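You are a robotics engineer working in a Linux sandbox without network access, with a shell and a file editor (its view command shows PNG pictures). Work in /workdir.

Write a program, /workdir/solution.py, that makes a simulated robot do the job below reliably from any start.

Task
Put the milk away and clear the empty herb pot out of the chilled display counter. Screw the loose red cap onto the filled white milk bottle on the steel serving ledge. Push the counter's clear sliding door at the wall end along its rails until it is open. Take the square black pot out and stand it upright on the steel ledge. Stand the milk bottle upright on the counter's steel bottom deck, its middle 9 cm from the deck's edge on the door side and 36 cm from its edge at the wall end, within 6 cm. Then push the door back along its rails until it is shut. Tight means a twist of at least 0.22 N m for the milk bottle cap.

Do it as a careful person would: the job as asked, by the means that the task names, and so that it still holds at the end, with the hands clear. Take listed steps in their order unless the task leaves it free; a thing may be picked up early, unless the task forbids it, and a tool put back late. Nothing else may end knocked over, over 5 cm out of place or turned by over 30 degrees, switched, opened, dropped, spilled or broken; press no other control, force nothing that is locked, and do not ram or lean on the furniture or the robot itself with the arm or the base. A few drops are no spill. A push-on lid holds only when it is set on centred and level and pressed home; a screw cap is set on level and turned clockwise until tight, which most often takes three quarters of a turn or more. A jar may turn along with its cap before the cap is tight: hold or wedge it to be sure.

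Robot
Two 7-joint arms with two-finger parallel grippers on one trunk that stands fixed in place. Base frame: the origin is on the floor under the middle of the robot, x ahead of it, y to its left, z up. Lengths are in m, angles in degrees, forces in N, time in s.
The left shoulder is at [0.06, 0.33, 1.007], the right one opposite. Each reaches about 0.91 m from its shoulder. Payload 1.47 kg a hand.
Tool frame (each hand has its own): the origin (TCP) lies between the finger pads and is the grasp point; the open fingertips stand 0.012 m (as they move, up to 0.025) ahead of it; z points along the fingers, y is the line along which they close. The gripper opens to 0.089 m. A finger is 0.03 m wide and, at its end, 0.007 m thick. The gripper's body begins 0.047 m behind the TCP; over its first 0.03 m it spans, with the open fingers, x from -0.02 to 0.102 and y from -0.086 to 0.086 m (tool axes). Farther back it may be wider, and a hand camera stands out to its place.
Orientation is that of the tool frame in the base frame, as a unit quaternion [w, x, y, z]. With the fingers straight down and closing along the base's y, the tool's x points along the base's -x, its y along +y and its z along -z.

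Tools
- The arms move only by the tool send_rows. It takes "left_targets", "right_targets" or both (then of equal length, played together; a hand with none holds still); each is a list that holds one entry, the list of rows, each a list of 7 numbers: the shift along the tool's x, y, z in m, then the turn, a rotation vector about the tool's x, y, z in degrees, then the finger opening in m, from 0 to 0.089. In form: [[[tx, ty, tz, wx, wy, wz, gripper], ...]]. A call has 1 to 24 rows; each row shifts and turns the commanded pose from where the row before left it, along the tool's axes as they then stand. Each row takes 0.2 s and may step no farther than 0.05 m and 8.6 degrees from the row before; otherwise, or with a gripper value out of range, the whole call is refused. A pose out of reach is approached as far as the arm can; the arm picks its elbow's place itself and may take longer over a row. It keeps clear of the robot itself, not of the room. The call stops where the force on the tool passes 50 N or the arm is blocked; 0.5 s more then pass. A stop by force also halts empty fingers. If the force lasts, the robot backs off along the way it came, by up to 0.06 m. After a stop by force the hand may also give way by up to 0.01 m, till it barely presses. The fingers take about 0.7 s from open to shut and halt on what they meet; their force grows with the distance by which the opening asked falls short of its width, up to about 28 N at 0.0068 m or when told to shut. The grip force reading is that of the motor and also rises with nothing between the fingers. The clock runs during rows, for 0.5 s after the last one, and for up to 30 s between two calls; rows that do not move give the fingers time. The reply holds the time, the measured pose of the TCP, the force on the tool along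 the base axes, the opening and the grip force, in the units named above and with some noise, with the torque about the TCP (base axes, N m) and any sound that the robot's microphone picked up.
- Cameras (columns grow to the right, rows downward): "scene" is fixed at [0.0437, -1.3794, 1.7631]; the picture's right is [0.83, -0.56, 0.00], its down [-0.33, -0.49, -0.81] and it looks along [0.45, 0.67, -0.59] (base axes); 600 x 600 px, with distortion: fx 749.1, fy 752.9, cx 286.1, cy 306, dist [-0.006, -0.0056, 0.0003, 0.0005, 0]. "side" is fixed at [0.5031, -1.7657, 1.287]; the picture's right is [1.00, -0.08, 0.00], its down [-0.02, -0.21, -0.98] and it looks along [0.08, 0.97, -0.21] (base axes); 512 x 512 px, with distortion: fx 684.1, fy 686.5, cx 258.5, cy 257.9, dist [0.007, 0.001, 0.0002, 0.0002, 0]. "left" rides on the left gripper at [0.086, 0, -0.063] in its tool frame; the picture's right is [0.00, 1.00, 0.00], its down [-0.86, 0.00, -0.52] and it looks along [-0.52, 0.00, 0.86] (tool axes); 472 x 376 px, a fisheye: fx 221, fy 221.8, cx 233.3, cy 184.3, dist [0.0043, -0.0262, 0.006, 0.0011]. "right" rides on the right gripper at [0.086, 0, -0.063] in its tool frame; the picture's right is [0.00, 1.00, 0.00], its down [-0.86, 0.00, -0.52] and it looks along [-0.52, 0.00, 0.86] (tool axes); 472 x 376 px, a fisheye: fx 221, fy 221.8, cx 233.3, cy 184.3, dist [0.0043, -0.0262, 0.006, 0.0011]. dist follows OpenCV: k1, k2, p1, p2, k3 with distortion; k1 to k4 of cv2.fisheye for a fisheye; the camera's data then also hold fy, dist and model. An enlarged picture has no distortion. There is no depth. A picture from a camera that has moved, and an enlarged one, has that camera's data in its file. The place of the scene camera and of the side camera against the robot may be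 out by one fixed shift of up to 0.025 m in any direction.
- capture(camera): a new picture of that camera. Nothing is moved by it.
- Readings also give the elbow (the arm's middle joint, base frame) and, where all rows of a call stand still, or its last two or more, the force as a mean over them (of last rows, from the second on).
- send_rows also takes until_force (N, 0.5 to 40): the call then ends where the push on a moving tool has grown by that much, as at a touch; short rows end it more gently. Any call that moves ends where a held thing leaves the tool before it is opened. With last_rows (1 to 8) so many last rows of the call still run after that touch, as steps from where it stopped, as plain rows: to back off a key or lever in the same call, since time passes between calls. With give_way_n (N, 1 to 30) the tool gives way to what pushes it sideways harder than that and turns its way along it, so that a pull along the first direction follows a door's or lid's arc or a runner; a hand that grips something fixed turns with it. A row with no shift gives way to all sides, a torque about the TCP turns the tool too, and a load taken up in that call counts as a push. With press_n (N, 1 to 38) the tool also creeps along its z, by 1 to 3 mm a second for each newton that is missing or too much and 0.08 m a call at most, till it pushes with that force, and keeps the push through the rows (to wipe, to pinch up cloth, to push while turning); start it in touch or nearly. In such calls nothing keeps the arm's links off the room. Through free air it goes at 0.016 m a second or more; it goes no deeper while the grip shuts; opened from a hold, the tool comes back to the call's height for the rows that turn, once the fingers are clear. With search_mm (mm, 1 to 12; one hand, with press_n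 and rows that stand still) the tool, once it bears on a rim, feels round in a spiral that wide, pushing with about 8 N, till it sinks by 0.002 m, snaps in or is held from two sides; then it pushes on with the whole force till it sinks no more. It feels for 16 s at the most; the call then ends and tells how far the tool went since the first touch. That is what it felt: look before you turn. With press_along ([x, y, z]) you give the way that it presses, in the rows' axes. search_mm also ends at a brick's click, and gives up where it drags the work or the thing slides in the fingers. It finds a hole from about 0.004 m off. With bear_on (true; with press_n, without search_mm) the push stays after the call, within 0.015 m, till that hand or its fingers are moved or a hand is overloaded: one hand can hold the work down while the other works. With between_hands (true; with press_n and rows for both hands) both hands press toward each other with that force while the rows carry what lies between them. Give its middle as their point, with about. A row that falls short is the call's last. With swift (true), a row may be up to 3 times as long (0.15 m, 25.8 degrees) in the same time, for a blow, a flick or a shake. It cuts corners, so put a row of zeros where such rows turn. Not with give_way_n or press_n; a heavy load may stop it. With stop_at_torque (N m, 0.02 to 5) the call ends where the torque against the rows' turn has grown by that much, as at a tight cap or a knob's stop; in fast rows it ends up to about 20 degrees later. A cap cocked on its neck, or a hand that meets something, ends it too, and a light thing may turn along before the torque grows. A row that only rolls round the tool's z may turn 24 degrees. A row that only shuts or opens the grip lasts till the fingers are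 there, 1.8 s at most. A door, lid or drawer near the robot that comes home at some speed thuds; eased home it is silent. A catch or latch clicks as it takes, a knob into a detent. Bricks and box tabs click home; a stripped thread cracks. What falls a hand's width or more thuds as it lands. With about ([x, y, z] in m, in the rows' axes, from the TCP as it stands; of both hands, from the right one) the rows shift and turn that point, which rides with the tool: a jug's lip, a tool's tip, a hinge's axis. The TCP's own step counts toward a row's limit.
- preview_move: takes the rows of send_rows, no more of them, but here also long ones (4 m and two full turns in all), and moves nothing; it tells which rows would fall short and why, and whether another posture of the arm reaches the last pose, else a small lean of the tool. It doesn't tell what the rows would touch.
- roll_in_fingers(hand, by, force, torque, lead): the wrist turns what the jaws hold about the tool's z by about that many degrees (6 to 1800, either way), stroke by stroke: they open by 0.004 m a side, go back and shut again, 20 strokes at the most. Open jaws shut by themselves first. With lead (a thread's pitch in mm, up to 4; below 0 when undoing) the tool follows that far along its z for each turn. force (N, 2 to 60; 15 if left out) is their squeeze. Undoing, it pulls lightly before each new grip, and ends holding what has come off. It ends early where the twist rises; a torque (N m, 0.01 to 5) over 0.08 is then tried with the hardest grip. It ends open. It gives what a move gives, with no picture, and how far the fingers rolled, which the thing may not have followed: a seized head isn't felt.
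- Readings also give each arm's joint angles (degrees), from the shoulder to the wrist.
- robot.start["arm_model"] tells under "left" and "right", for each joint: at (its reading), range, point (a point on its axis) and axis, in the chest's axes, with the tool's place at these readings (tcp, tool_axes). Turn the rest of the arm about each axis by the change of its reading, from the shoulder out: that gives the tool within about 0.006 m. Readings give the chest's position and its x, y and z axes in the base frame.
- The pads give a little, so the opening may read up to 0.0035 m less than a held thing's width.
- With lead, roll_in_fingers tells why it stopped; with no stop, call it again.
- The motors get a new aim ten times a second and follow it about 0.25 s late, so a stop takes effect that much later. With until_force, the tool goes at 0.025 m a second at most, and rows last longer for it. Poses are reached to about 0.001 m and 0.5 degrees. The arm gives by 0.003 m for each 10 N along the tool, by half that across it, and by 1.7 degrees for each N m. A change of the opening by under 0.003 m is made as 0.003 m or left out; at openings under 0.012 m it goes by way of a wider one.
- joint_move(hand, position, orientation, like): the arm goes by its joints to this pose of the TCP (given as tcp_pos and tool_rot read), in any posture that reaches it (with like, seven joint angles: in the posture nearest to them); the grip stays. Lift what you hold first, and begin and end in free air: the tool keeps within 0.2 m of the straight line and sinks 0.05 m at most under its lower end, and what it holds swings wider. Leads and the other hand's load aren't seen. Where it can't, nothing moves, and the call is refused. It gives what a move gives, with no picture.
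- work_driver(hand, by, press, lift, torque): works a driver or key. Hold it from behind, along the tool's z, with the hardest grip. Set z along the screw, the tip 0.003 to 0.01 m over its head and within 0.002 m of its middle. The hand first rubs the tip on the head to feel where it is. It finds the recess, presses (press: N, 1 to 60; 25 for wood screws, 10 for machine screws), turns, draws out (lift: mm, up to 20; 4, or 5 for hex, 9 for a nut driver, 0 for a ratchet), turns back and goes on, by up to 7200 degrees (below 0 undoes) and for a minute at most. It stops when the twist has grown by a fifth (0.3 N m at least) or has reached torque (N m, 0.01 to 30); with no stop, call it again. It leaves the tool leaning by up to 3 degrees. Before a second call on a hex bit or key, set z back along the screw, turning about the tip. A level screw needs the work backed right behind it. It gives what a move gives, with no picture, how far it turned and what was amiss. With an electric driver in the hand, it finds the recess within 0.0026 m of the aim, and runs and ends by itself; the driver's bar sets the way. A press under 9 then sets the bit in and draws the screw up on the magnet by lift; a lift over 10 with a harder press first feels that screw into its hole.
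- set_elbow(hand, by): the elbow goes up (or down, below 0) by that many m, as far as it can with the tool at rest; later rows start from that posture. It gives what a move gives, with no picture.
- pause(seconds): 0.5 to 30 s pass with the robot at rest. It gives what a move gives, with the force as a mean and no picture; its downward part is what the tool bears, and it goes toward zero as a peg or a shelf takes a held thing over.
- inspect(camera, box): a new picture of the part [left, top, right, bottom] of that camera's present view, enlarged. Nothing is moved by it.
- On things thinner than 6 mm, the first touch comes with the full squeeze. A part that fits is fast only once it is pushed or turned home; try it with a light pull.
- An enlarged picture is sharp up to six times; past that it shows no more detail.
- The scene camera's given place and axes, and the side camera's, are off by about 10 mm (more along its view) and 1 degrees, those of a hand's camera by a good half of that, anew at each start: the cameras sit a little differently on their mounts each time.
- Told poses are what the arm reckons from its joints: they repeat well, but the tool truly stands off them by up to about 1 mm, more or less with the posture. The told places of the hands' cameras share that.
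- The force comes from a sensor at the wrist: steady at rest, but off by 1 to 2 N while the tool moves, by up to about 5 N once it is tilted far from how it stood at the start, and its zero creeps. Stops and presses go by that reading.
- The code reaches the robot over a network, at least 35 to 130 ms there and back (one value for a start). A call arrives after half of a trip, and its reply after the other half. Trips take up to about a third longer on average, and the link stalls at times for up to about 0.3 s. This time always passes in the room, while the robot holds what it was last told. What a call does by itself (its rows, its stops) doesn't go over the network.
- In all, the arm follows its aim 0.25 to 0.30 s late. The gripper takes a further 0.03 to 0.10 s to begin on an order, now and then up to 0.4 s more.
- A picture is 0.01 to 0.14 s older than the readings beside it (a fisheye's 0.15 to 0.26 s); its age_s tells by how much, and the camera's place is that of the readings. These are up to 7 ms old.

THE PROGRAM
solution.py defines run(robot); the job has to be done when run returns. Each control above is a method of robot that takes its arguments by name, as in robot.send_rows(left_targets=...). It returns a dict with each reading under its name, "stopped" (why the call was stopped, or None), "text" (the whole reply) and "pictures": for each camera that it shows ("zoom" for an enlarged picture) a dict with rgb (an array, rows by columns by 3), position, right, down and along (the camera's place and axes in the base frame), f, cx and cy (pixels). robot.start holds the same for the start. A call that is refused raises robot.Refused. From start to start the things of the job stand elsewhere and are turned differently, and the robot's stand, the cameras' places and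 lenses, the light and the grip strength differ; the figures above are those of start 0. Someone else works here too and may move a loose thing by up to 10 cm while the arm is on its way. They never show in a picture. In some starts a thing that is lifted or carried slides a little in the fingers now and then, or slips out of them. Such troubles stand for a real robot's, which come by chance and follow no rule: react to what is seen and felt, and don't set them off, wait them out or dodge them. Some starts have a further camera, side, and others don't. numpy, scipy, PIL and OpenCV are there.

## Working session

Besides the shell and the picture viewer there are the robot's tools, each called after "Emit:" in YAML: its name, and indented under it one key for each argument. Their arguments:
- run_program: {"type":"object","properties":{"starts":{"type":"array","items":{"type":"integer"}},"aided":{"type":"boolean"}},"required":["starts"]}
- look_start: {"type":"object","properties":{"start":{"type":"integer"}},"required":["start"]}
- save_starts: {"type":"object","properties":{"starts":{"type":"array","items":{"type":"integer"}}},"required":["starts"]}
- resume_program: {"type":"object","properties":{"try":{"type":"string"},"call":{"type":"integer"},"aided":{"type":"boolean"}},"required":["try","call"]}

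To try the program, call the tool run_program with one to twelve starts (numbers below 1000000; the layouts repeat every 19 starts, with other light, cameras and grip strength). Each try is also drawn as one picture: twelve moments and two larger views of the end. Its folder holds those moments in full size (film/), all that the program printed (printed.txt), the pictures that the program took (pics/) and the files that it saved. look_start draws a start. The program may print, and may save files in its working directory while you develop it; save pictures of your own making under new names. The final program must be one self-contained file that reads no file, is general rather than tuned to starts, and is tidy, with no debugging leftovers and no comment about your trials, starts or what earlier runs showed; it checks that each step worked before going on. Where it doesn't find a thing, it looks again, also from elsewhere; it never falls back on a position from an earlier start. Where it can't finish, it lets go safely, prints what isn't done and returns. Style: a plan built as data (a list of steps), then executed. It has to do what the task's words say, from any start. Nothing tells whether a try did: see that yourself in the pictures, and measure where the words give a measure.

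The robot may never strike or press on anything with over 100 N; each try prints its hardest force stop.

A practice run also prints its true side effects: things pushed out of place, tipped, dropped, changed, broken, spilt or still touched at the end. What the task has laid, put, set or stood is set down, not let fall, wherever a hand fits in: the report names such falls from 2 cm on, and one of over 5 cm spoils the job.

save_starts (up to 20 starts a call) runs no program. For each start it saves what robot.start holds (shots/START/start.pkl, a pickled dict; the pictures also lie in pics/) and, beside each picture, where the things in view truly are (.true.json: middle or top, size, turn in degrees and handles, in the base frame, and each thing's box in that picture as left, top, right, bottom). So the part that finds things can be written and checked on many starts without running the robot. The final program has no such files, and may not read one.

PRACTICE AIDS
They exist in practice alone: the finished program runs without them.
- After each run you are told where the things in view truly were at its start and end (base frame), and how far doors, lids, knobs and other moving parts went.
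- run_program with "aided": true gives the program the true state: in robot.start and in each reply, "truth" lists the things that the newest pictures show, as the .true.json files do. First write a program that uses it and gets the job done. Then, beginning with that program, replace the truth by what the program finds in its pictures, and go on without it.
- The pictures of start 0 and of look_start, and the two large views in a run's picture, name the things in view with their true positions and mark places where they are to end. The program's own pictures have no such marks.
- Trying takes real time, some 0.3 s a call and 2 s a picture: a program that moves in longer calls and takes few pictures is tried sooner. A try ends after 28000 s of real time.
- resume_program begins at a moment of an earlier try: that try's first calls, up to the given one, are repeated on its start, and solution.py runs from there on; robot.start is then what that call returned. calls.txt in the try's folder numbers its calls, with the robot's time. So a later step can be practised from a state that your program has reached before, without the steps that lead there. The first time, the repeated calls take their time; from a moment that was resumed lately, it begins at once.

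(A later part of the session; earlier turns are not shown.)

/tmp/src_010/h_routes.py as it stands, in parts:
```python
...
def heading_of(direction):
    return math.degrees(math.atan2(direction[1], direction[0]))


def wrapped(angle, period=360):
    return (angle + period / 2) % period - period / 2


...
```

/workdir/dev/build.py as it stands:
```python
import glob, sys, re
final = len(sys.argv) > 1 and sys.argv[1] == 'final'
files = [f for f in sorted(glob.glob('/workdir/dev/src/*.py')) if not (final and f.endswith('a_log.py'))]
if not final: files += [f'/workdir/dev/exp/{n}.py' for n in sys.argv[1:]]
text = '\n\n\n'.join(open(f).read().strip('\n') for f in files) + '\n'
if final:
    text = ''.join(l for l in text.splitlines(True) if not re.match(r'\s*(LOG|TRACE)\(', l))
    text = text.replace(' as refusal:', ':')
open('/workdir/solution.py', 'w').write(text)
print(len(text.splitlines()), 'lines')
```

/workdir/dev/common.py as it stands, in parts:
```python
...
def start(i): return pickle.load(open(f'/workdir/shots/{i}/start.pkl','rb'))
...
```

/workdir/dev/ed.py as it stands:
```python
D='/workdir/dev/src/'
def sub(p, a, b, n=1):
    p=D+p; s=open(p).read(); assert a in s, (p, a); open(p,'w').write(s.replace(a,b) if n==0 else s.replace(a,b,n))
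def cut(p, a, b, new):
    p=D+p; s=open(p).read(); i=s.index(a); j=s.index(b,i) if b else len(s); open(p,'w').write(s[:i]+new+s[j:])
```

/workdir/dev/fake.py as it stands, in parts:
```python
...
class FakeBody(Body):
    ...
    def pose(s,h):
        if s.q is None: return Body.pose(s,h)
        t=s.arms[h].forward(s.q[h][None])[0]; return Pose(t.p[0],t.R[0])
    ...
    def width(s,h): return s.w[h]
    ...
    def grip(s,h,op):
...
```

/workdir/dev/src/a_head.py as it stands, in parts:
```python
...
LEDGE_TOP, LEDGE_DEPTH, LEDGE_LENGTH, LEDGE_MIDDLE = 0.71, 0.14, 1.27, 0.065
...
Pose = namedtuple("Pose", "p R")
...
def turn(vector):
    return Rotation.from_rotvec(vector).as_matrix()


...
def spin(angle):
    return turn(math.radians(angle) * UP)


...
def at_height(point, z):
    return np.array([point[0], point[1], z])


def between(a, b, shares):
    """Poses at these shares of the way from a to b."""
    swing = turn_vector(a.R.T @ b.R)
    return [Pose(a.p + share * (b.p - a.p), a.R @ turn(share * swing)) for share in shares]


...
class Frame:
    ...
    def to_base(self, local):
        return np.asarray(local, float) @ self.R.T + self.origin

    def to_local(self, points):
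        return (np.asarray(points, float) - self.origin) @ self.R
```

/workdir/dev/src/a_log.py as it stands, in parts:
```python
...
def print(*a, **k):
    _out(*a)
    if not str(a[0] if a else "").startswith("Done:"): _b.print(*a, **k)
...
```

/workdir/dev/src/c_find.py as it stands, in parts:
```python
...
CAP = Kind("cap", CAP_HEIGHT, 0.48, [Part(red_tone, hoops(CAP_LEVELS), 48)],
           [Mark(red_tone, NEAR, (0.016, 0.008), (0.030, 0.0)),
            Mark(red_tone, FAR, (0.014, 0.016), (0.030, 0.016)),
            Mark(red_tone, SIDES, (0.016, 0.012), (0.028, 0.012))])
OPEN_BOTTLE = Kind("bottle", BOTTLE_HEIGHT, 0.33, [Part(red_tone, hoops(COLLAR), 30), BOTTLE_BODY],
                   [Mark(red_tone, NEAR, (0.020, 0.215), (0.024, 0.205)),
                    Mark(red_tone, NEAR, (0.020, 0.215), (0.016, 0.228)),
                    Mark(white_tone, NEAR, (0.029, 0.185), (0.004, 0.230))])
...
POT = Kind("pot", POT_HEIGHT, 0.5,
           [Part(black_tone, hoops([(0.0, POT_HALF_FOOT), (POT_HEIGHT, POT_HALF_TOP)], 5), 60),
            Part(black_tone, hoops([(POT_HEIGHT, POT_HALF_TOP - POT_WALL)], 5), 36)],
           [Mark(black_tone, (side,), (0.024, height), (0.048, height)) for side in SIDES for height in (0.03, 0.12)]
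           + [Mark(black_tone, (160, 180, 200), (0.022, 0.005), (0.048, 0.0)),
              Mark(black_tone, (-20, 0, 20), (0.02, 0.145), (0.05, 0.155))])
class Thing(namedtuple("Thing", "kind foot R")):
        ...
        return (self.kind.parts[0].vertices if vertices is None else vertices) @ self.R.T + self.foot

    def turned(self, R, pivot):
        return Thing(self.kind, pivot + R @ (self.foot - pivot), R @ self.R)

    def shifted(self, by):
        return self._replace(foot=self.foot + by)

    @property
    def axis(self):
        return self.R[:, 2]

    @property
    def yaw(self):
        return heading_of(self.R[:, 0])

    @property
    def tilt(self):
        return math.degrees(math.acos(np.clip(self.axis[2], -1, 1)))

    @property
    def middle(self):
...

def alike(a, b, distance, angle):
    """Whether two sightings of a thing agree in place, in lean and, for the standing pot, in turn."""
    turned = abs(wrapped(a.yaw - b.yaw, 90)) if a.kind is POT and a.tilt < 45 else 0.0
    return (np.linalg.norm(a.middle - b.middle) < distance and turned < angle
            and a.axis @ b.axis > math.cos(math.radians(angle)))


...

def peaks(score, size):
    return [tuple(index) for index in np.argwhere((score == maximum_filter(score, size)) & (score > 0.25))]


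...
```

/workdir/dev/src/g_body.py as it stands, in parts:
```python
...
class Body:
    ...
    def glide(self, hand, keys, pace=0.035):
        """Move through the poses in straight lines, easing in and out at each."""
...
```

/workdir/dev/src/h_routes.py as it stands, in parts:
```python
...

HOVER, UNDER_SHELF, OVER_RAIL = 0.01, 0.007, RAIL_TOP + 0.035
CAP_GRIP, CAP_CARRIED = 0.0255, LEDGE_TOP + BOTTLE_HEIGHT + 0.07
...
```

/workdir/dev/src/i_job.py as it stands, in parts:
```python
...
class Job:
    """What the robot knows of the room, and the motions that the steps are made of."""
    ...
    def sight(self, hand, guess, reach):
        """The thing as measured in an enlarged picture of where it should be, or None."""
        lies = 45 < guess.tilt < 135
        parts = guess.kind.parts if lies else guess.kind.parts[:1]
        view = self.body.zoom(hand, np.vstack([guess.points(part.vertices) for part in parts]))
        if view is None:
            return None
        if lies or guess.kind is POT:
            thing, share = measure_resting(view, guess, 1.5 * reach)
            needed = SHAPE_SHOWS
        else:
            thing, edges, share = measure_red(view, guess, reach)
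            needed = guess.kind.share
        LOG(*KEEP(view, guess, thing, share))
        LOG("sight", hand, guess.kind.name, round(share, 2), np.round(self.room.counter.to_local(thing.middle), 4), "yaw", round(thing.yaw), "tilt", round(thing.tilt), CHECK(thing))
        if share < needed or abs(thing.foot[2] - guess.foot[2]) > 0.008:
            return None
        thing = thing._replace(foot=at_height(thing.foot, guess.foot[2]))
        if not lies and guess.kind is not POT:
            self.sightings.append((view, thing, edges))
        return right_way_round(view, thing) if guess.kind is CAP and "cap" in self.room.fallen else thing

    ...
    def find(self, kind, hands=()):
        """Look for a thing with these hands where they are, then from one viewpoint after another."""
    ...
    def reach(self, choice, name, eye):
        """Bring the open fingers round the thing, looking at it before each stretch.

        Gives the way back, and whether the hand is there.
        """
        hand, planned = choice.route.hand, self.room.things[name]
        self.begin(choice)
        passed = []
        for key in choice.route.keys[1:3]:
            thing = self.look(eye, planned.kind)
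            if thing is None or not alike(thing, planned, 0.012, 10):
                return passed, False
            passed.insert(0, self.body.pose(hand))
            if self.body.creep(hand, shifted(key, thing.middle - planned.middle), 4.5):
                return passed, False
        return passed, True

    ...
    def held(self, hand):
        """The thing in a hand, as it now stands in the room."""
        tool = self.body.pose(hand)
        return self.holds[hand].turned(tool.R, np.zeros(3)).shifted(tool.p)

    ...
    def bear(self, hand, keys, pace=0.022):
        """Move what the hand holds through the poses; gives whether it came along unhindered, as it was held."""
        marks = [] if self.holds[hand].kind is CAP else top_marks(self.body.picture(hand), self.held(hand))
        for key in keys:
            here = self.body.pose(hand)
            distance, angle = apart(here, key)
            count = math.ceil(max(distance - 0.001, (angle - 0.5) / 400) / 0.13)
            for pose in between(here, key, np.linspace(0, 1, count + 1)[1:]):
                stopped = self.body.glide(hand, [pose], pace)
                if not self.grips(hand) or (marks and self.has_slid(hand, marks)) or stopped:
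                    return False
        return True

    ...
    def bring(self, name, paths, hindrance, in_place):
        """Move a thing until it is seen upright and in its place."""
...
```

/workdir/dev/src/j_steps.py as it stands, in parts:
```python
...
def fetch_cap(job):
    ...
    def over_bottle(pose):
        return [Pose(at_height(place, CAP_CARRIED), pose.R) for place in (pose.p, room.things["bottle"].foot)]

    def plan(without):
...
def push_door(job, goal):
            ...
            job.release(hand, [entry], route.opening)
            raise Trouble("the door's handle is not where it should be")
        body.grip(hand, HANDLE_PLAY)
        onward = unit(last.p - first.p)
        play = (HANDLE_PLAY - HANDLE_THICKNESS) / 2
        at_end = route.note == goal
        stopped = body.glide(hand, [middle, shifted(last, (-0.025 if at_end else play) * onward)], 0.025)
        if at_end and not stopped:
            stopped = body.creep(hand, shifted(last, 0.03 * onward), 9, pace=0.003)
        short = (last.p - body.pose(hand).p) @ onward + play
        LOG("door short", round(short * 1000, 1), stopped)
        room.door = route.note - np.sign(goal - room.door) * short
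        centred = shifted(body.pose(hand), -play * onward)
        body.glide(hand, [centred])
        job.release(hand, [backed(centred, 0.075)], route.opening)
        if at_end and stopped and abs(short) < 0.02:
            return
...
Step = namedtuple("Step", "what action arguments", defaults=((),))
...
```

```bash
cd /workdir; awk '/# carry pot/{n++} n>=2' runs/016_start118/log.txt | grep -v "joint\|sight\|HELD" | cut -c1-150 | sed 's/ q\[.*//' | head -70
```

```text
   # carry pot to [ 0.065 -0.11   0.71 ] clearance 0.035 cost 0.42 [119, 33, -53, 139, 47, -36, 5]
     268.1 r send_ n2  p[0.7982 -0.1408 0.8187] F[-0.4 -0.2 -1.1] T[0.01 0.04 0.04] w0.0677
   # marks [87, 142] 0.89/0.89 d-0 f0
     270.8 r send_ n8  p[0.718 -0.1186 0.8405] F[-0.1 -0.3 -1.0] T[0.02 0.08 0.07] w0.0677
   # marks [87, 142] 0.85/0.85 d-0 f0
     272.9 r send_ n5  p[0.7187 -0.1184 0.8917] F[-0.3 -0.3 -1.2] T[0.02 0.03 0.05] w0.0677
   # marks [87, 142] 0.84/0.84 d1 f0
     275.4 r send_ n7  p[0.6431 -0.1184 0.8916] F[0.0 -0.2 -1.0] T[0.01 0.05 0.05] w0.0677
   # marks [87, 142] 0.64/0.61 d10 f0
     277.9 r send_ n7  p[0.5686 -0.1196 0.8916] F[-0.2 -0.2 -1.0] T[0.01 0.06 0.03] w0.0677
   # marks [87, 142] 0.65/0.61 d8 f-1
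     280.1 r send_ n5  p[0.5579 -0.1186 0.8482] F[-0.4 -0.2 -0.9] T[0.0 0.06 0.04] w0.0677
   # marks [87, 142] 0.65/0.61 d8 f-1
     282.8 r send_ n8  p[0.556 -0.0247 0.8486] F[-0.3 -0.1 -1.0] T[0.0 0.05 0.03] w0.0677
   # marks [87, 142] 0.65/0.63 d8 f-1
     285.6 r send_ n8  p[0.5549 0.0677 0.8485] F[-0.3 -0.4 -1.1] T[0.02 0.04 0.05] w0.0677
   # marks [87, 142] 0.63/0.62 d10 f0
     288.2 r send_ n8  p[0.5523 0.1621 0.849] F[-0.2 -0.4 -1.0] T[0.02 0.05 0.06] w0.0677
   # marks [87, 142] 0.68/0.68 d5 f-4
     290.4 r send_ n24 until_f=4.0 p[0.5528 0.1617 0.8456] F[0.3 0.0 0.5] T[-0.01 0.03 0.05] w0.0677
     291.8 r send_ n22 until_f=4.0 p[0.5531 0.1618 0.8455] F[0.1 -0.1 0.7] T[-0.04 0.05 0.05] w0.0677
     293.1 r send_ n22 until_f=4.0 p[0.5529 0.1617 0.8453] F[0.4 -0.2 0.8] T[-0.05 0.03 0.06] w0.0677
     294.6 r send_ n22 until_f=4.0 p[0.5532 0.1619 0.8452] F[0.1 -0.2 1.0] T[-0.06 0.05 0.04] w0.0677
     296.3 r send_ n3  p[0.5523 0.1615 0.8453] F[-0.1 -0.3 0.5] T[0.0 0.08 0.06] w0.0888
     298.0 r send_ n5  p[0.4898 0.1317 0.8665] F[-0.1 -0.3 0.2] T[0.02 0.04 0.05] w0.0888
     299.9 r send_ n6  p[0.4227 0.1014 0.9464] F[-0.2 -0.2 0.4] T[0.0 0.05 0.03] w0.0888
Done: stand the herb pot on the ledge
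     308.2 r send_ n2  p[0.3941 -0.388 1.0859] F[-0.1 0.0 0.3] T[0.01 0.03 0.02] w0.0888
   # pick bottle right heading -80 dip 10 clearance 0.091 cost 0.57 [57, 47, -40, 116, -56, 65, 145]
     322.7 r send_ n2  p[0.5254 -0.2317 0.9094] F[-0.8 0.3 0.7] T[0.1 -0.02 0.12] w0.0888
     328.1 r send_ n22 until_f=4.5 p[0.5405 -0.3127 0.8434] F[-0.8 0.4 0.7] T[0.08 -0.02 0.13] w0.0888
     332.3 r send_ n16 until_f=4.5 p[0.5548 -0.3881 0.8297] F[-0.6 0.6 0.6] T[0.07 -0.01 0.1] w0.0888
     334.2 r send_ n3  p[0.5544 -0.3882 0.8296] F[-1.0 0.3 0.8] T[0.07 0.05 0.18] w0.0768
   # carry bottle to [ 0.31  -0.405  0.68 ] clearance 0.035 cost 1.13 [70, 49, -36, 98, -78, 52, 139]
     335.7 r send_ n2  p[0.5541 -0.3884 0.8391] F[-0.9 0.3 -5.8] T[0.1 -0.01 0.13] w0.0768
   # marks [30] 0.66/0.66 d1 f-1
     338.7 r send_ n11  p[0.5612 -0.261 0.8394] F[-0.6 0.2 -5.8] T[0.11 0.02 0.1] w0.0768
   # marks [30] 0.49/0.49 d1 f-3
     341.8 r send_ n11  p[0.567 -0.1333 0.8394] F[-0.7 0.1 -5.9] T[0.09 0.04 0.1] w0.0760
   # marks [30] 0.78/0.78 d1 f0
     343.7 r send_ n5  p[0.5674 -0.134 0.8834] F[-0.7 0.3 -6.1] T[0.06 0.03 0.09] w0.0760
   # marks [30] 0.67/0.67 d-1 f2
     346.0 r send_ n7  p[0.6434 -0.1343 0.8823] F[-0.8 0.2 -5.8] T[0.08 0.07 0.1] w0.0760
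   # marks [30] 0.61/0.61 d-1 f2
     348.3 r send_ n7  p[0.7172 -0.1334 0.883] F[-0.5 -0.2 -6.0] T[0.06 0.07 0.08] w0.0760
   # marks [30] 0.46/0.44 d12 f-16
     350.6 r send_ n7  p[0.728 -0.1332 0.8064] F[-0.6 0.0 -5.9] T[0.06 0.09 0.08] w0.0760
   # marks [30] 0.51/0.51 d-2 f3
     352.9 r send_ n6  p[0.7978 -0.1333 0.8066] F[-0.7 0.0 -5.8] T[0.06 0.1 0.08] w0.0760
   # marks [30] 0.47/0.47 d-2 f5
     354.9 r send_ n22 until_f=4.0 p[0.7984 -0.1335 0.8023] F[-0.3 0.2 -2.8] T[0.04 0.1 0.08] w0.0760
     356.4 r send_ n3  p[0.7984 -0.1336 0.8023] F[-0.6 0.1 0.7] T[0.05 0.07 0.06] w0.0888
     358.1 r send_ n5  p[0.733 -0.0963 0.8127] F[-0.3 0.0 0.7] T[0.05 0.08 0.06] w0.0888
     360.0 r send_ n6  p[0.6657 -0.0575 0.8764] F[-0.4 0.1 0.5] T[0.04 0.05 0.06] w0.0888
Done: stand the milk on the deck
   # door right 0.0 clearance 0.029 cost 0.67
     367.8 r send_ n3  p[0.6567 -0.3235 0.9934] F[-0.3 -0.2 0.3] T[0.01 0.04 0.04] w0.0340
     368.9 r send_ n2  p[0.6561 -0.3229 0.9943] F[-0.2 -0.2 0.5] T[0.02 0.05 0.04] w0.0340
     372.8 r send_ n16 until_f=7 p[0.722 -0.322 0.9568] F[-0.4 -0.2 0.5] T[0.01 0.05 0.05] w0.0340
     374.5 r send_ n3  p[0.7219 -0.3216 0.9565] F[-0.4 0.9 0.4] T[0.18 -0.14 -0.03] w0.0096
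     376.0 r send_ n3  p[0.7219 -0.322 0.9564] F[-0.4 -0.4 0.4] T[0.03 0.04 0.08] w0.0216
     380.4 r send_ n18  p[0.7215 -0.0556 0.9564] F[0.1 -2.9 0.4] T[0.04 0.05 0.01] w0.0220
     384.5 r send_ n17  p[0.7208 0.19 0.9549] F[1.4 -2.8 -0.1] T[0.05 0.06 0.04] w0.0220
     388.0 r send_ n19 until_f=9 p[0.7208 0.2219 0.955] F[0.7 -2.4 -0.7] T[0.04 0.08 0.02] w0.0220
   # door short -1.8 True
     389.1 r send_ n2  p[0.7198 0.2176 0.9564] F[-0.2 -0.2 0.2] T[0.02 0.04 0.04] w0.0216
     390.6 r send_ n3  p[0.72 0.2173 0.9564] F[-0.2 -0.3 0.2] T[0.02 0.03 0.04] w0.0344
     392.3 r send_ n5  p[0.6583 0.2007 0.9923] F[-0.3 -0.1 0.3] T[0.01 0.04 0.03] w0.0344
Done: push the door shut
     403.5 l send_ n2  p[0.4302 0.1626 1.0357] F[-1.0 -0.2 0.0] T[0.03 -0.13 0.01] w0.0888
```

```bash
cd /workdir/dev; cat > /tmp/e.py <<'E'
import sys; sys.path.insert(0,'/workdir/dev')
from ed import *
sub('j_steps.py','9, pace=0.003)','9, pace=0.002)')
sub('i_job.py','/ 400) / 0.13)','/ 400) / 0.16)')
E
python /tmp/e.py; cat > exp/flip.py <<'E'
_rwr = right_way_round
def flip_it(job):
    global right_way_round
    def inverted(view, cap):
        real = _rwr(view, cap.turned(turn(math.pi * cap.R[:, 1]), cap.middle))
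        return real.turned(turn(math.pi * real.R[:, 1]), real.middle)
    right_way_round = inverted
    try:
        job.room.fallen.add("cap")
        job.find(CAP)
        job.bring("cap", paths_down, "bottle", lambda cap: True)
    finally:
        right_way_round = _rwr
    print("staged flip done")
PLAN = PLAN[:2] + [Step("flip", flip_it)] + PLAN[2:4]
E
cd ..; python dev/build.py flip
```

```text
1946 lines
```

Emit:
run_program:
  starts: [0,1,5]
  aided: true

```text
start 0: the program ran to its end; ended at 628 s after 537 calls; force stops 0; side effects: milk/cap tipped; picture: runs/017_start0/film.png
truly, at the start (base frame, m): milk bottle middle [0.558, -0.043, 0.825], turned -79.0 degrees; wall end sliding door middle [0.774, 0.001, 0.964], slid to 0.0 (shut 0.0, open 0.54); square herb pot middle [0.849, 0.043, 0.755], turned -123.0 degrees; steel serving ledge top [0.555, -0.312, 0.71], turned 0.0 degrees; display counter deck top [0.93, -0.312, 0.68], turned 0.0 degrees; milk bottle cap middle [0.55, -0.25, 0.718], turned 0.0 degrees
truly, at the end (base frame, m): milk bottle middle [0.556, 0.063, 0.825], turned -34.0 degrees; wall end sliding door middle [0.774, 0.001, 0.964], slid to 0.0 (shut 0.0, open 0.54); square herb pot middle [0.849, 0.043, 0.755], turned -123.0 degrees; steel serving ledge top [0.555, -0.312, 0.71], turned 0.0 degrees; display counter deck top [0.93, -0.312, 0.68], turned 0.0 degrees
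truly, parts that move: wall end sliding door slides from 0 (shut) to 540 (open) mm: 0 at the start, 0 to 0 on the way, 0 at the end; aisle end sliding door slides from 0 (shut) to 540 (open) mm: 0 at the start, 0 to 0 on the way, 0 at the end
Trouble: the cap cannot be gripped.
Trouble: there is no way to get at the cap.
Trouble: there is no way to get at the cap.
Trouble: the cap cannot be gripped.
Trouble: there is no way to get at the cap.
Not done: flip; screw the cap onto the milk bottle; see that the capped bottle stands

start 1: the program ran to its end; ended at 590 s after 405 calls; force stops 0; side effects: none; picture: runs/017_start1/film.png
truly, at the start (base frame, m): milk bottle middle [0.628, -0.067, 0.825], turned -71.0 degrees; wall end sliding door middle [0.824, 0.051, 0.964], slid to 0.0 (shut 0.0, open 0.54); square herb pot middle [0.871, 0.176, 0.755], turned 11.0 degrees; steel serving ledge top [0.605, -0.263, 0.71], turned 0.0 degrees; display counter deck top [0.98, -0.263, 0.68], turned 0.0 degrees
truly, at the end (base frame, m): milk bottle middle [0.605, 0.038, 0.825], turned -72.0 degrees; wall end sliding door middle [0.824, 0.051, 0.964], slid to 0.0 (shut 0.0, open 0.54); square herb pot middle [0.871, 0.176, 0.755], turned 11.0 degrees; steel serving ledge top [0.605, -0.263, 0.71], turned 0.0 degrees; display counter deck top [0.98, -0.263, 0.68], turned 0.0 degrees; milk bottle cap middle [0.605, 0.038, 0.935], turned -41.0 degrees; small flatbread sandwich middle [1.003, 0.073, 0.954]
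truly, parts that move: wall end sliding door slides from 0 (shut) to 540 (open) mm: 0 at the start, 0 to 0 on the way, 0 at the end; aisle end sliding door slides from 0 (shut) to 540 (open) mm: 0 at the start, 0 to 0 on the way, 0 at the end
staged flip done
Trouble: the cap does not stay in the fingers.
Trouble: the cap does not stay in the fingers.

start 5: the program ran to its end; ended at 424 s after 323 calls; force stops 0; side effects: none; picture: runs/017_start5/film.png
truly, at the start (base frame, m): milk bottle middle [0.583, -0.031, 0.825], turned -6.0 degrees; wall end sliding door middle [0.774, 0.051, 0.964], slid to 0.0 (shut 0.0, open 0.54); square herb pot middle [0.841, 0.127, 0.755], turned 178.0 degrees; steel serving ledge top [0.555, -0.263, 0.71], turned 0.0 degrees; display counter deck top [0.93, -0.263, 0.68], turned 0.0 degrees
truly, at the end (base frame, m): milk bottle middle [0.583, -0.031, 0.825], turned -6.0 degrees; wall end sliding door middle [0.774, 0.051, 0.964], slid to 0.0 (shut 0.0, open 0.54); square herb pot middle [0.841, 0.127, 0.755], turned 178.0 degrees; steel serving ledge top [0.555, -0.263, 0.71], turned 0.0 degrees; display counter deck top [0.93, -0.263, 0.68], turned 0.0 degrees; milk bottle cap middle [0.583, -0.031, 0.935], turned 91.0 degrees; small flatbread sandwich middle [0.953, 0.073, 0.954]; empty steel tray middle [1.025, -0.065, 1.088], turned -3.0 degrees
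truly, parts that move: wall end sliding door slides from 0 (shut) to 540 (open) mm: 0 at the start, 0 to 0 on the way, 0 at the end; aisle end sliding door slides from 0 (shut) to 540 (open) mm: 0 at the start, 0 to 0 on the way, 0 at the end
Trouble: the cap does not stand where it should.
staged flip done
```

```bash
cd /workdir; for s in 0 1 5; do echo == $s; awk '/# counter/{n++} n>=2' runs/017_start$s/log.txt | grep "#\|Trouble\|staged" | grep -v "spot\|hollow\|fallen\|marks\|HELD" | cut -c1-140 | awk '/sight/{if(p)next;p=1;print;next}{p=0;print}' | head -44; done
```

```text
== 0
   # counter [0.4905 0.3242 0.    ] -0.2 0.83
   # sight right cap 0.74 [ 0.0615 -0.5748  0.7179] yaw 0 tilt 0 err [ 0.  -0.8] true tilt 0
   # pick cap right heading -40 dip 42 clearance 0.021 cost 0.9 [48, 30, -27, 131, -90, 30, 151]
   # sight right cap 0.92 [ 0.0617 -0.5739  0.717 ] yaw 180 tilt 180 err [0.1 0.1] true tilt 0
   # carry cap to [ 0.065 -0.574  0.71 ] clearance 0.029 cost 0.84 [-121, 44, 101, 150, -5, 27, 110]
   # TRUE milk bottle cap [0.55, -0.251, 0.718] -> [0.55, -0.251, 0.738] t 80.3
   # TRUE milk bottle cap [0.545, -0.247, 0.738] -> [0.549, -0.25, 0.75] t 86.9
   # TRUE milk bottle cap [0.554, -0.251, 0.751] -> [0.552, -0.25, 0.74] t 89.0
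   # TRUE milk bottle cap [0.552, -0.25, 0.74] -> [0.553, -0.25, 0.731] t 90.9
   # TRUE milk bottle cap [0.553, -0.25, 0.731] -> [0.544, -0.244, 0.731] t 92.6
   # sight right cap 0.9 [ 0.0572 -0.5664  0.731 ] yaw 145 tilt 90 err [1.7 1.6] true tilt 90
   # pick cap right heading -125 dip 58 clearance 0.018 cost 1.62 [9, 47, 14, 89, -28, 76, -19]
   # sight right cap 0.94 [ 0.0552 -0.5672  0.731 ] yaw 157 tilt 90 err [-0.3  0.8] true tilt 90
   # make room 4.492574304467218 1.5751213409794593
   # pick bottle right heading -50 dip 10 clearance 0.067 cost 0.24 [59, 51, -7, 90, -68, 88, 141]
   # sight right bottle 0.61 [ 0.0676 -0.3657  0.8244] yaw 0 tilt 0 err [-1.2  1.2] true tilt 0
   # carry bottle to [ 0.065 -0.26   0.71 ] clearance 0.035 cost 0.51 [78, 22, -4, 125, -91, 76, 147]
   # TRUE milk bottle [0.559, -0.043, 0.825] -> [0.559, -0.042, 0.834] t 143.8
   # TRUE milk bottle [0.558, -0.042, 0.836] -> [0.556, 0.063, 0.834] t 148.2
   # TRUE milk bottle [0.556, 0.063, 0.834] -> [0.556, 0.064, 0.825] t 150.6
   # sight right bottle 0.61 [ 0.0646 -0.2611  0.8247] yaw 44 tilt 0 err [-1.8 -0.2] true tilt 0
   # pick cap right heading -113 dip 58 clearance 0.018 cost 1.25 [53, 50, -38, 97, 6, 63, -51]
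   # sight right cap 0.99 [ 0.0553 -0.5668  0.731 ] yaw 138 tilt 90 err [-0.1  1.2] true tilt 90
   # pick cap right heading -132 dip 68 clearance 0.019 cost 0.87 [50, 48, -40, 99, 19, 62, -45]
   # sight right cap 0.98 [ 0.0552 -0.5669  0.731 ] yaw 148 tilt 90 err [-0.2  1.1] true tilt 90
   # pick cap right heading -122 dip 58 clearance 0.018 cost 1.0 [50, 53, -39, 92, 10, 69, -46]
   # sight right cap 0.98 [ 0.0552 -0.5665  0.731 ] yaw 145 tilt 90 err [-0.3  1.4] true tilt 90
   # pick cap right heading -127 dip 58 clearance 0.01 cost 2.08 [44, 52, -33, 89, 7, 72, -40]
   # sight right cap 0.96 [ 0.0598 -0.5701  0.731 ] yaw -118 tilt 90 err [ 0.3 -0.1] true tilt 90
   # pick cap right heading -123 dip 58 clearance 0.018 cost 0.96 [43, 50, -30, 91, 3, 69, -41]
   # sight right cap 0.96 [ 0.0603 -0.5699  0.731 ] yaw -121 tilt 90 err [0.8 0.1] true tilt 90
   # pick cap right heading -129 dip 68 clearance 0.019 cost 0.9 [40, 43, -28, 100, 7, 60, -40]
   # sight right cap 0.98 [ 0.0598 -0.57    0.731 ] yaw -117 tilt 90 err [ 0.3 -0. ] true tilt 90
   # pick cap right heading -117 dip 58 clearance 0.018 cost 1.0 [43, 48, -28, 94, -2, 66, -43]
   # sight right cap 0.98 [ 0.0592 -0.5695  0.731 ] yaw -125 tilt 90 err [-0.2  0.5] true tilt 90
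   # pick cap right heading -123 dip 58 clearance 0.018 cost 0.98 [41, 49, -28, 91, 1, 70, -40]
   # sight right cap 0.97 [ 0.0599 -0.5696  0.731 ] yaw -130 tilt 90 err [0.4 0.4] true tilt 90
   # pick cap right heading -132 dip 68 clearance 0.019 cost 0.9 [37, 43, -25, 99, 6, 60, -37]
   # sight right cap 0.99 [ 0.0603 -0.5698  0.731 ] yaw -127 tilt 90 err [0.8 0.2] true tilt 90
Trouble: the cap cannot be gripped.
   # sight right cap 0.91 [ 0.0583 -0.5713  0.731 ] yaw 58 tilt 90 err [-1.2 -1.3] true tilt 90
   # pick cap right heading -122 dip 58 clearance 0.018 cost 1.32 [50, 53, -39, 92, 10, 69, -47]
   # sight right cap 0.95 [ 0.0604 -0.5692  0.731 ] yaw 62 tilt 90 err [0.9 0.8] true tilt 90
   # pick cap right heading -128 dip 68 clearance 0.019 cost 0.9 [45, 45, -34, 100, 12, 60, -44]
== 1
   # counter [0.5391 0.3746 0.    ] -0.08 0.75
   # sight right cap 0.76 [ 0.0612 -0.5753  0.718 ] yaw 0 tilt 0 err [-0.5 -0.8] true tilt 0
   # pick cap right heading 0 dip 42 clearance 0.021 cost 1.08 [85, 65, -60, 124, 153, 22, -89]
   # sight right cap 0.93 [ 0.0598 -0.5745  0.7175] yaw 180 tilt 180 err [-1.9  0. ] true tilt 0
   # carry cap to [ 0.065 -0.623  0.71 ] clearance 0.03 cost 1.21 [23, -2, -38, 137, 60, 45, 66]
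   # TRUE milk bottle cap [0.6, -0.198, 0.718] -> [0.6, -0.198, 0.737] t 92.7
   # TRUE milk bottle cap [0.594, -0.196, 0.743] -> [0.598, -0.198, 0.75] t 101.2
   # TRUE milk bottle cap [0.598, -0.198, 0.75] -> [0.603, -0.25, 0.75] t 103.0
   # TRUE milk bottle cap [0.603, -0.25, 0.75] -> [0.604, -0.249, 0.74] t 104.0
   # TRUE milk bottle cap [0.604, -0.249, 0.74] -> [0.603, -0.249, 0.731] t 106.1
   # sight right cap 0.91 [ 0.0641 -0.6207  0.731 ] yaw 54 tilt 90 err [1.3 0.9] true tilt 90
   # pick cap right heading -125 dip 68 clearance 0.019 cost 1.17 [35, 51, -27, 85, 7, 65, -44]
   # sight right cap 0.99 [ 0.0612 -0.622   0.731 ] yaw -127 tilt 90 err [-1.5 -0.5] true tilt 90
   # make room 3.9107217572861446 1.8610573981836744
   # pick bottle right heading 90 dip 10 clearance 0.055 cost 0.21 [17, 51, -19, 95, 97, 90, -142]
   # sight right bottle 0.61 [ 0.0878 -0.4449  0.8242] yaw 0 tilt 0 err [-1.7 -3.4] true tilt 0
   # carry bottle to [ 0.065 -0.34   0.71 ] clearance 0.035 cost 0.36 [13, 37, -19, 104, 89, 93, -140]
   # TRUE milk bottle [0.626, -0.067, 0.825] -> [0.625, -0.066, 0.834] t 168.0
   # TRUE milk bottle [0.627, -0.066, 0.835] -> [0.604, 0.038, 0.835] t 172.0
   # TRUE milk bottle [0.604, 0.037, 0.835] -> [0.605, 0.037, 0.825] t 174.3
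   # sight right bottle 0.61 [ 0.0648 -0.3413  0.8243] yaw 0 tilt 0 err [-1.6 -3.8] true tilt 0
   # pick cap right heading -124 dip 58 clearance 0.018 cost 1.54 [40, 60, -34, 75, 8, 77, -45]
   # sight right cap 0.99 [ 0.0573 -0.6192  0.731 ] yaw 53 tilt 90 err [-1.4  0.3] true tilt 90
   # carry cap to [ 0.065 -0.624  0.71 ] clearance 0.023 cost 0.61 [-29, 10, 4, 136, 76, 59, -139]
   # TRUE milk bottle cap [0.594, -0.245, 0.731] -> [0.594, -0.245, 0.748] t 205.2
   # TRUE milk bottle cap [0.592, -0.249, 0.743] -> [0.604, -0.249, 0.744] t 211.5
   # TRUE milk bottle cap [0.604, -0.249, 0.744] -> [0.604, -0.249, 0.733] t 212.6
   # TRUE milk bottle cap [0.604, -0.249, 0.733] -> [0.604, -0.249, 0.722] t 214.9
   # sight right cap 0.8 [ 0.0635 -0.6241  0.718 ] yaw -124 tilt 0 err [-2.2 -0.6] true tilt 180
staged flip done
   # sight right cap 0.73 [ 0.065  -0.6246  0.7183] yaw -124 tilt 0 err [-0.7 -1.1] true tilt 180
   # pick cap right heading -40 dip 42 clearance 0.021 cost 0.91 [11, 57, 27, 105, 80, -64, -32]
   # sight right cap 0.77 [ 0.0644 -0.6231  0.7177] yaw 56 tilt 180 err [-1.3  0.4] true tilt 180
   # carry cap to [ 0.065 -0.622  0.71 ] clearance 0.03 cost 0.75 [-79, 56, 86, 108, 150, -42, -45]
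   # TRUE milk bottle cap [0.605, -0.248, 0.718] -> [0.605, -0.248, 0.737] t 259.6
   # TRUE milk bottle cap [0.6, -0.243, 0.738] -> [0.604, -0.247, 0.75] t 266.0
   # TRUE milk bottle cap [0.604, -0.247, 0.75] -> [0.604, -0.247, 0.739] t 267.0
   # TRUE milk bottle cap [0.604, -0.247, 0.739] -> [0.604, -0.247, 0.731] t 269.0
   # sight right cap 0.98 [ 0.0658 -0.6207  0.731 ] yaw -36 tilt 90 err [1.1 0.8] true tilt 90
   # pick cap right heading -126 dip 68 clearance 0.019 cost 1.44 [1, 50, 19, 83, -29, 70, -23]
   # sight right cap 0.91 [ 0.0636 -0.6226  0.731 ] yaw -38 tilt 90 err [-1.2 -1. ] true tilt 90
   # carry cap to [ 0.065 -0.623  0.71 ] clearance 0.014 cost 2.23 [-49, 24, 27, 157, -49, -59, -8]
   # TRUE milk bottle cap [0.601, -0.246, 0.731] -> [0.601, -0.246, 0.745] t 304.9
   # TRUE milk bottle cap [0.603, -0.248, 0.742] -> [0.604, -0.248, 0.732] t 312.8
== 5
   # counter [0.4887 0.3733 0.    ] 0.01 0.87
   # sight right cap 0.77 [ 0.0623 -0.574   0.7178] yaw 0 tilt 0 err [ 1.1 -0.8] true tilt 0
   # pick cap right heading -40 dip 42 clearance 0.021 cost 0.89 [53, 32, -26, 127, -80, 32, 146]
   # sight right cap 0.9 [ 0.0616 -0.5713  0.7172] yaw 180 tilt 180 err [0.4 1.9] true tilt 0
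   # carry cap to [ 0.065 -0.62   0.71 ] clearance 0.026 cost 1.15 [-120, 42, 102, 150, -2, 27, 107]
   # TRUE milk bottle cap [0.551, -0.199, 0.718] -> [0.551, -0.199, 0.736] t 93.6
   # TRUE milk bottle cap [0.546, -0.195, 0.736] -> [0.55, -0.196, 0.749] t 100.0
   # TRUE milk bottle cap [0.55, -0.196, 0.749] -> [0.553, -0.247, 0.749] t 101.5
   # TRUE milk bottle cap [0.553, -0.247, 0.749] -> [0.553, -0.247, 0.739] t 102.5
   # TRUE milk bottle cap [0.553, -0.247, 0.739] -> [0.553, -0.248, 0.731] t 104.3
   # sight right cap 0.89 [ 0.0606 -0.6163  0.731 ] yaw 146 tilt 90 err [1.4 1. ] true tilt 90
   # pick cap right heading -124 dip 58 clearance 0.017 cost 1.67 [9, 47, 14, 88, -29, 76, -20]
   # sight right cap 0.97 [ 0.0579 -0.6186  0.731 ] yaw 139 tilt 90 err [-1.3 -1.4] true tilt 90
   # pick cap right heading -128 dip 58 clearance 0.008 cost 2.35 [9, 47, 13, 87, -26, 77, -19]
   # sight right cap 0.97 [ 0.0559 -0.6179  0.731 ] yaw 143 tilt 90 err [-3.3 -0.6] true tilt 90
   # pick cap right heading -121 dip 58 clearance 0.018 cost 1.04 [14, 45, 7, 91, -26, 72, -25]
   # sight right cap 0.96 [ 0.0581 -0.6185  0.731 ] yaw 149 tilt 90 err [-1.1 -1.2] true tilt 90
   # pick cap right heading -127 dip 58 clearance 0.011 cost 1.82 [15, 46, 5, 89, -22, 74, -23]
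   # sight right cap 0.96 [ 0.0593 -0.622   0.731 ] yaw -121 tilt 90 err [-1.9 -1.7] true tilt 90
   # pick cap right heading -129 dip 68 clearance 0.019 cost 0.96 [19, 39, -3, 100, -12, 60, -27]
   # sight right cap 0.99 [ 0.0581 -0.6194  0.731 ] yaw 54 tilt 90 err [-1.1 -0.1] true tilt 90
   # carry cap to [ 0.065 -0.622  0.71 ] clearance 0.013 cost 2.48 [137, 66, -76, 151, -8, 22, 107]
   # TRUE milk bottle cap [0.547, -0.245, 0.732] -> [0.547, -0.244, 0.746] t 235.1
   # TRUE milk bottle cap [0.544, -0.249, 0.742] -> [0.552, -0.249, 0.743] t 242.5
   # TRUE milk bottle cap [0.552, -0.249, 0.743] -> [0.553, -0.25, 0.732] t 243.5
   # TRUE milk bottle cap [0.553, -0.25, 0.732] -> [0.553, -0.25, 0.722] t 245.6
   # sight right cap 0.62 [ 0.0635 -0.6181  0.7175] yaw -35 tilt 0 err [-0.7  4.2] true tilt 180
Trouble: the cap does not stand where it should.
   # sight right cap 0.57 [ 0.064  -0.623   0.7178] yaw -35 tilt 0 err [-0.2 -0.7] true tilt 180
staged flip done
   # sight right cap 0.72 [ 0.0657 -0.6233  0.718 ] yaw -35 tilt 0 err [ 1.5 -1.1] true tilt 180
   # pick cap right heading -60 dip 42 clearance 0.021 cost 0.8 [94, 75, -64, 124, 37, 29, 74]
   # sight right cap 0.91 [ 0.0648 -0.6208  0.7178] yaw 145 tilt 180 err [0.6 1.5] true tilt 180
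   # carry cap to [ 0.065 -0.62   0.71 ] clearance 0.029 cost 0.62 [40, -18, -56, 147, 44, 36, 75]
   # TRUE milk bottle cap [0.554, -0.249, 0.718] -> [0.554, -0.249, 0.736] t 282.3
   # TRUE milk bottle cap [0.55, -0.244, 0.736] -> [0.553, -0.248, 0.749] t 288.2
   # TRUE milk bottle cap [0.553, -0.248, 0.749] -> [0.552, -0.247, 0.739] t 289.2
   # TRUE milk bottle cap [0.552, -0.247, 0.739] -> [0.553, -0.247, 0.731] t 291.1
   # sight right cap 0.96 [ 0.0659 -0.6189  0.731 ] yaw 145 tilt 90 err [1.7 1.4] true tilt 90
   # pick cap right heading -125 dip 68 clearance 0.019 cost 1.16 [37, 42, -24, 99, 2, 58, -41]
   # sight right cap 0.97 [ 0.0628 -0.6226  0.731 ] yaw 141 tilt 90 err [-1.4 -2.3] true tilt 90
   # carry cap to [ 0.065 -0.574  0.71 ] clearance 0.008 cost 3.2 [94, 47, -28, 124, 117, -53, -18]
   # TRUE milk bottle cap [0.551, -0.247, 0.733] -> [0.551, -0.246, 0.747] t 323.5
   # TRUE milk bottle cap [0.546, -0.249, 0.741] -> [0.55, -0.2, 0.742] t 331.6
```

```bash
cd /workdir; grep -n -B9 -A4 "does not stay" runs/017_start1/log.txt | cut -c1-170 | sed 's/ q\[[^]]*\]//'
```

```text
403-   # sight right cap 0.59 [ 0.0516 -0.6157  0.731 ] yaw 103 tilt 90 err [-14.2   7.9] true tilt 0
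404-   # hollow 0.07
405-   # fallen [np.float32(0.98), np.float32(0.99), np.float32(0.39)]
406-     342.4 r send_ n9 until_f=4.5 p[0.6039 -0.2503 0.7354] F[-0.7 0.2 0.0] T[-0.01 -0.12 0.01] w0.0661 
407-     343.9 r send_ n3  p[0.6039 -0.2509 0.7352] F[-1.0 0.2 -0.1] T[-0.02 -0.14 0.0] w0.0416 
408-   # TRUE milk bottle cap [0.603, -0.251, 0.718] -> [0.603, -0.251, 0.856] t 346.3
409-     346.3 r send_ n9  p[0.6038 -0.2513 0.8727] F[-0.7 0.2 -0.2] T[-0.01 -0.1 0.0] w0.0416 
410-   # TRUE milk bottle cap [0.603, -0.251, 0.856] -> [0.631, -0.273, 0.718] t 348.6
411-     348.6 r send_ n9  p[0.6043 -0.2502 1.0101] F[-0.7 0.2 -0.2] T[-0.02 -0.11 0.01] w0.0079 heard: thud | row 9 (right hand): the held th
412:Trouble: the cap does not stay in the fingers.
413-     350.4 r send_ n3  p[0.6044 -0.2503 1.0101] F[-0.8 0.3 -0.2] T[-0.04 -0.11 0.0] w0.0887 
414-     352.0 r send_ n5  p[0.6039 -0.2506 1.0852] F[-0.7 0.2 -0.3] T[0.0 -0.1 0.0] w0.0887 
415-     353.2 r send_ n3  p[0.6047 -0.2491 1.1257] F[-0.9 0.3 0.1] T[-0.03 -0.12 -0.01] w0.0887 
416-     355.1 r joint n0  p[0.5888 -0.2502 0.9399] F[-0.8 0.4 0.1] T[-0.03 -0.11 0.01] w0.0887 off-like 1 
--
452-   # spot lying cap [1.11]
453-   # spot lying cap []
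454-   # sight right cap 0.6 [ 0.0786 -0.6532  0.731 ] yaw -126 tilt 90 err [-14.2  -5.7] true tilt 0
455-   # hollow 0.19
456-   # fallen [np.float32(0.94), np.float32(0.93), np.float32(0.43)]
457-     373.9 r send_ n9 until_f=4.5 p[0.631 -0.2745 0.7355] F[-0.9 -0.2 -0.6] T[0.02 -0.14 0.0] w0.0661 
458-     375.5 r send_ n3  p[0.6313 -0.2743 0.7357] F[-0.7 0.4 -0.2] T[-0.04 -0.1 0.01] w0.0416 
459-   # TRUE milk bottle cap [0.631, -0.274, 0.719] -> [0.651, -0.412, 0.718] t 377.6
460-     377.6 r send_ n9  p[0.6318 -0.2749 0.8635] F[-0.9 0.3 -0.3] T[-0.03 -0.12 0.0] w0.0000 row 8 (right hand): the held thing left the to
461:Trouble: the cap does not stay in the fingers.
462-     379.4 r send_ n3  p[0.6318 -0.2753 0.8638] F[-0.8 0.5 -0.3] T[-0.05 -0.11 0.01] w0.0887 
463-     381.1 r send_ n5  p[0.6318 -0.2741 0.9385] F[-0.6 0.3 -0.3] T[-0.02 -0.09 -0.01] w0.0887 
464-     383.1 r send_ n7  p[0.6315 -0.2743 1.0687] F[-0.8 0.5 -0.3] T[-0.05 -0.11 0.0] w0.0887 
465-     384.6 r joint n0  p[0.617 -0.2748 0.9401] F[-0.7 0.5 -0.2] T[-0.05 -0.12 0.0] w0.0887 off-like 1 
```

```bash
cd /workdir/dev; cat > /tmp/e.py <<'E'
import sys; sys.path.insert(0,'/workdir/dev')
from ed import *
cut('c_find.py','def alike(','def peaks(','''def alike(a, b):
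    """Whether two sightings of a thing agree in place, in lean and, for the standing pot, in turn."""
    turned = abs(wrapped(a.yaw - b.yaw, 90)) if a.kind is POT and not a.lies else 0.0
    return np.linalg.norm(a.middle - b.middle) < 0.012 and turned < 12 and a.axis @ b.axis > math.cos(math.radians(22))


def gripped(thing, tool):
    """The thing as the closing fingers leave it: midway between them, and squared up with them."""
    closing = tool.R[:, 1]
    askew = wrapped(heading_of(closing) - (heading_of(thing.axis) if thing.lies else thing.yaw), 90)
    if abs(askew) < 25:
        thing = thing.turned(spin(askew), thing.middle)
    return thing.shifted(closing * ((tool.p - thing.middle) @ closing))


''')
sub('c_find.py','''    @property
    def middle(self):''','''    @property
    def lies(self):
        return 45 < self.tilt < 135

    @property
    def middle(self):''')
sub('i_job.py','alike(thing, planned, 0.012, 10)','alike(thing, planned)')
sub('i_job.py','''        lies = 45 < guess.tilt < 135
        parts = guess.kind.parts if lies else''','''        parts = guess.kind.parts if guess.lies else''')
sub('i_job.py','if lies or guess.kind is POT:','if guess.lies or guess.kind is POT:')
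sub('i_job.py','if not lies and guess.kind','if not guess.lies and guess.kind')
sub('h_routes.py','RAIL_TOP + 0.035','RAIL_TOP + 0.03')
sub('j_steps.py','''        return [Pose(at_height(place, CAP_CARRIED), pose.R) for place in (pose.p, room.things["bottle"].foot)]
''','''        inward = room.counter.to_base([LEDGE_DEPTH - 0.04, room.counter.to_local(pose.p)[1], 0.0])
        return [Pose(at_height(place, CAP_CARRIED), pose.R) for place in (inward, room.things["bottle"].foot)]
''')
E
python /tmp/e.py; cat > exp/drop.py <<'E'
import random as _r
_bear = Job.bear
_todo = {"pot": True}
def bear(self, hand, keys, pace=0.022):
    name = self.holds[hand].kind.name
    if _todo.get(name) and len(keys) > 6 and self.room.door > 0.3:
        _todo[name] = False
        rng = _r.Random(int(self.body.robot.start["left_tcp_pos"][0] * 1e4))
        X = rng.choice(XS)
        self.body.glide(hand, keys[:5], pace)
        a, b = keys[4], keys[5]
        x0 = self.room.counter.to_local(self.held(hand).place)[0]
        self.body.glide(hand, between(a, b, [(x0 - X) / (x0 - 0.08)]), pace)
        print("staged drop at", np.round(self.room.counter.to_local(self.held(hand).place), 3))
        self.body.grip(hand, self.body.width(hand) + 0.006); self.body.grip(hand, 0.0)
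        return False
    return _bear(self, hand, keys, pace)
Job.bear = bear
XS = [0.225, 0.2, 0.185, 0.17, 0.14, 0.12]
PLAN = [PLAN[0], PLAN[1], PLAN[4], PLAN[5]]
CAPPED_BOTTLE = OPEN_BOTTLE
E
cd ..; python dev/build.py drop
```

```text
1955 lines
```

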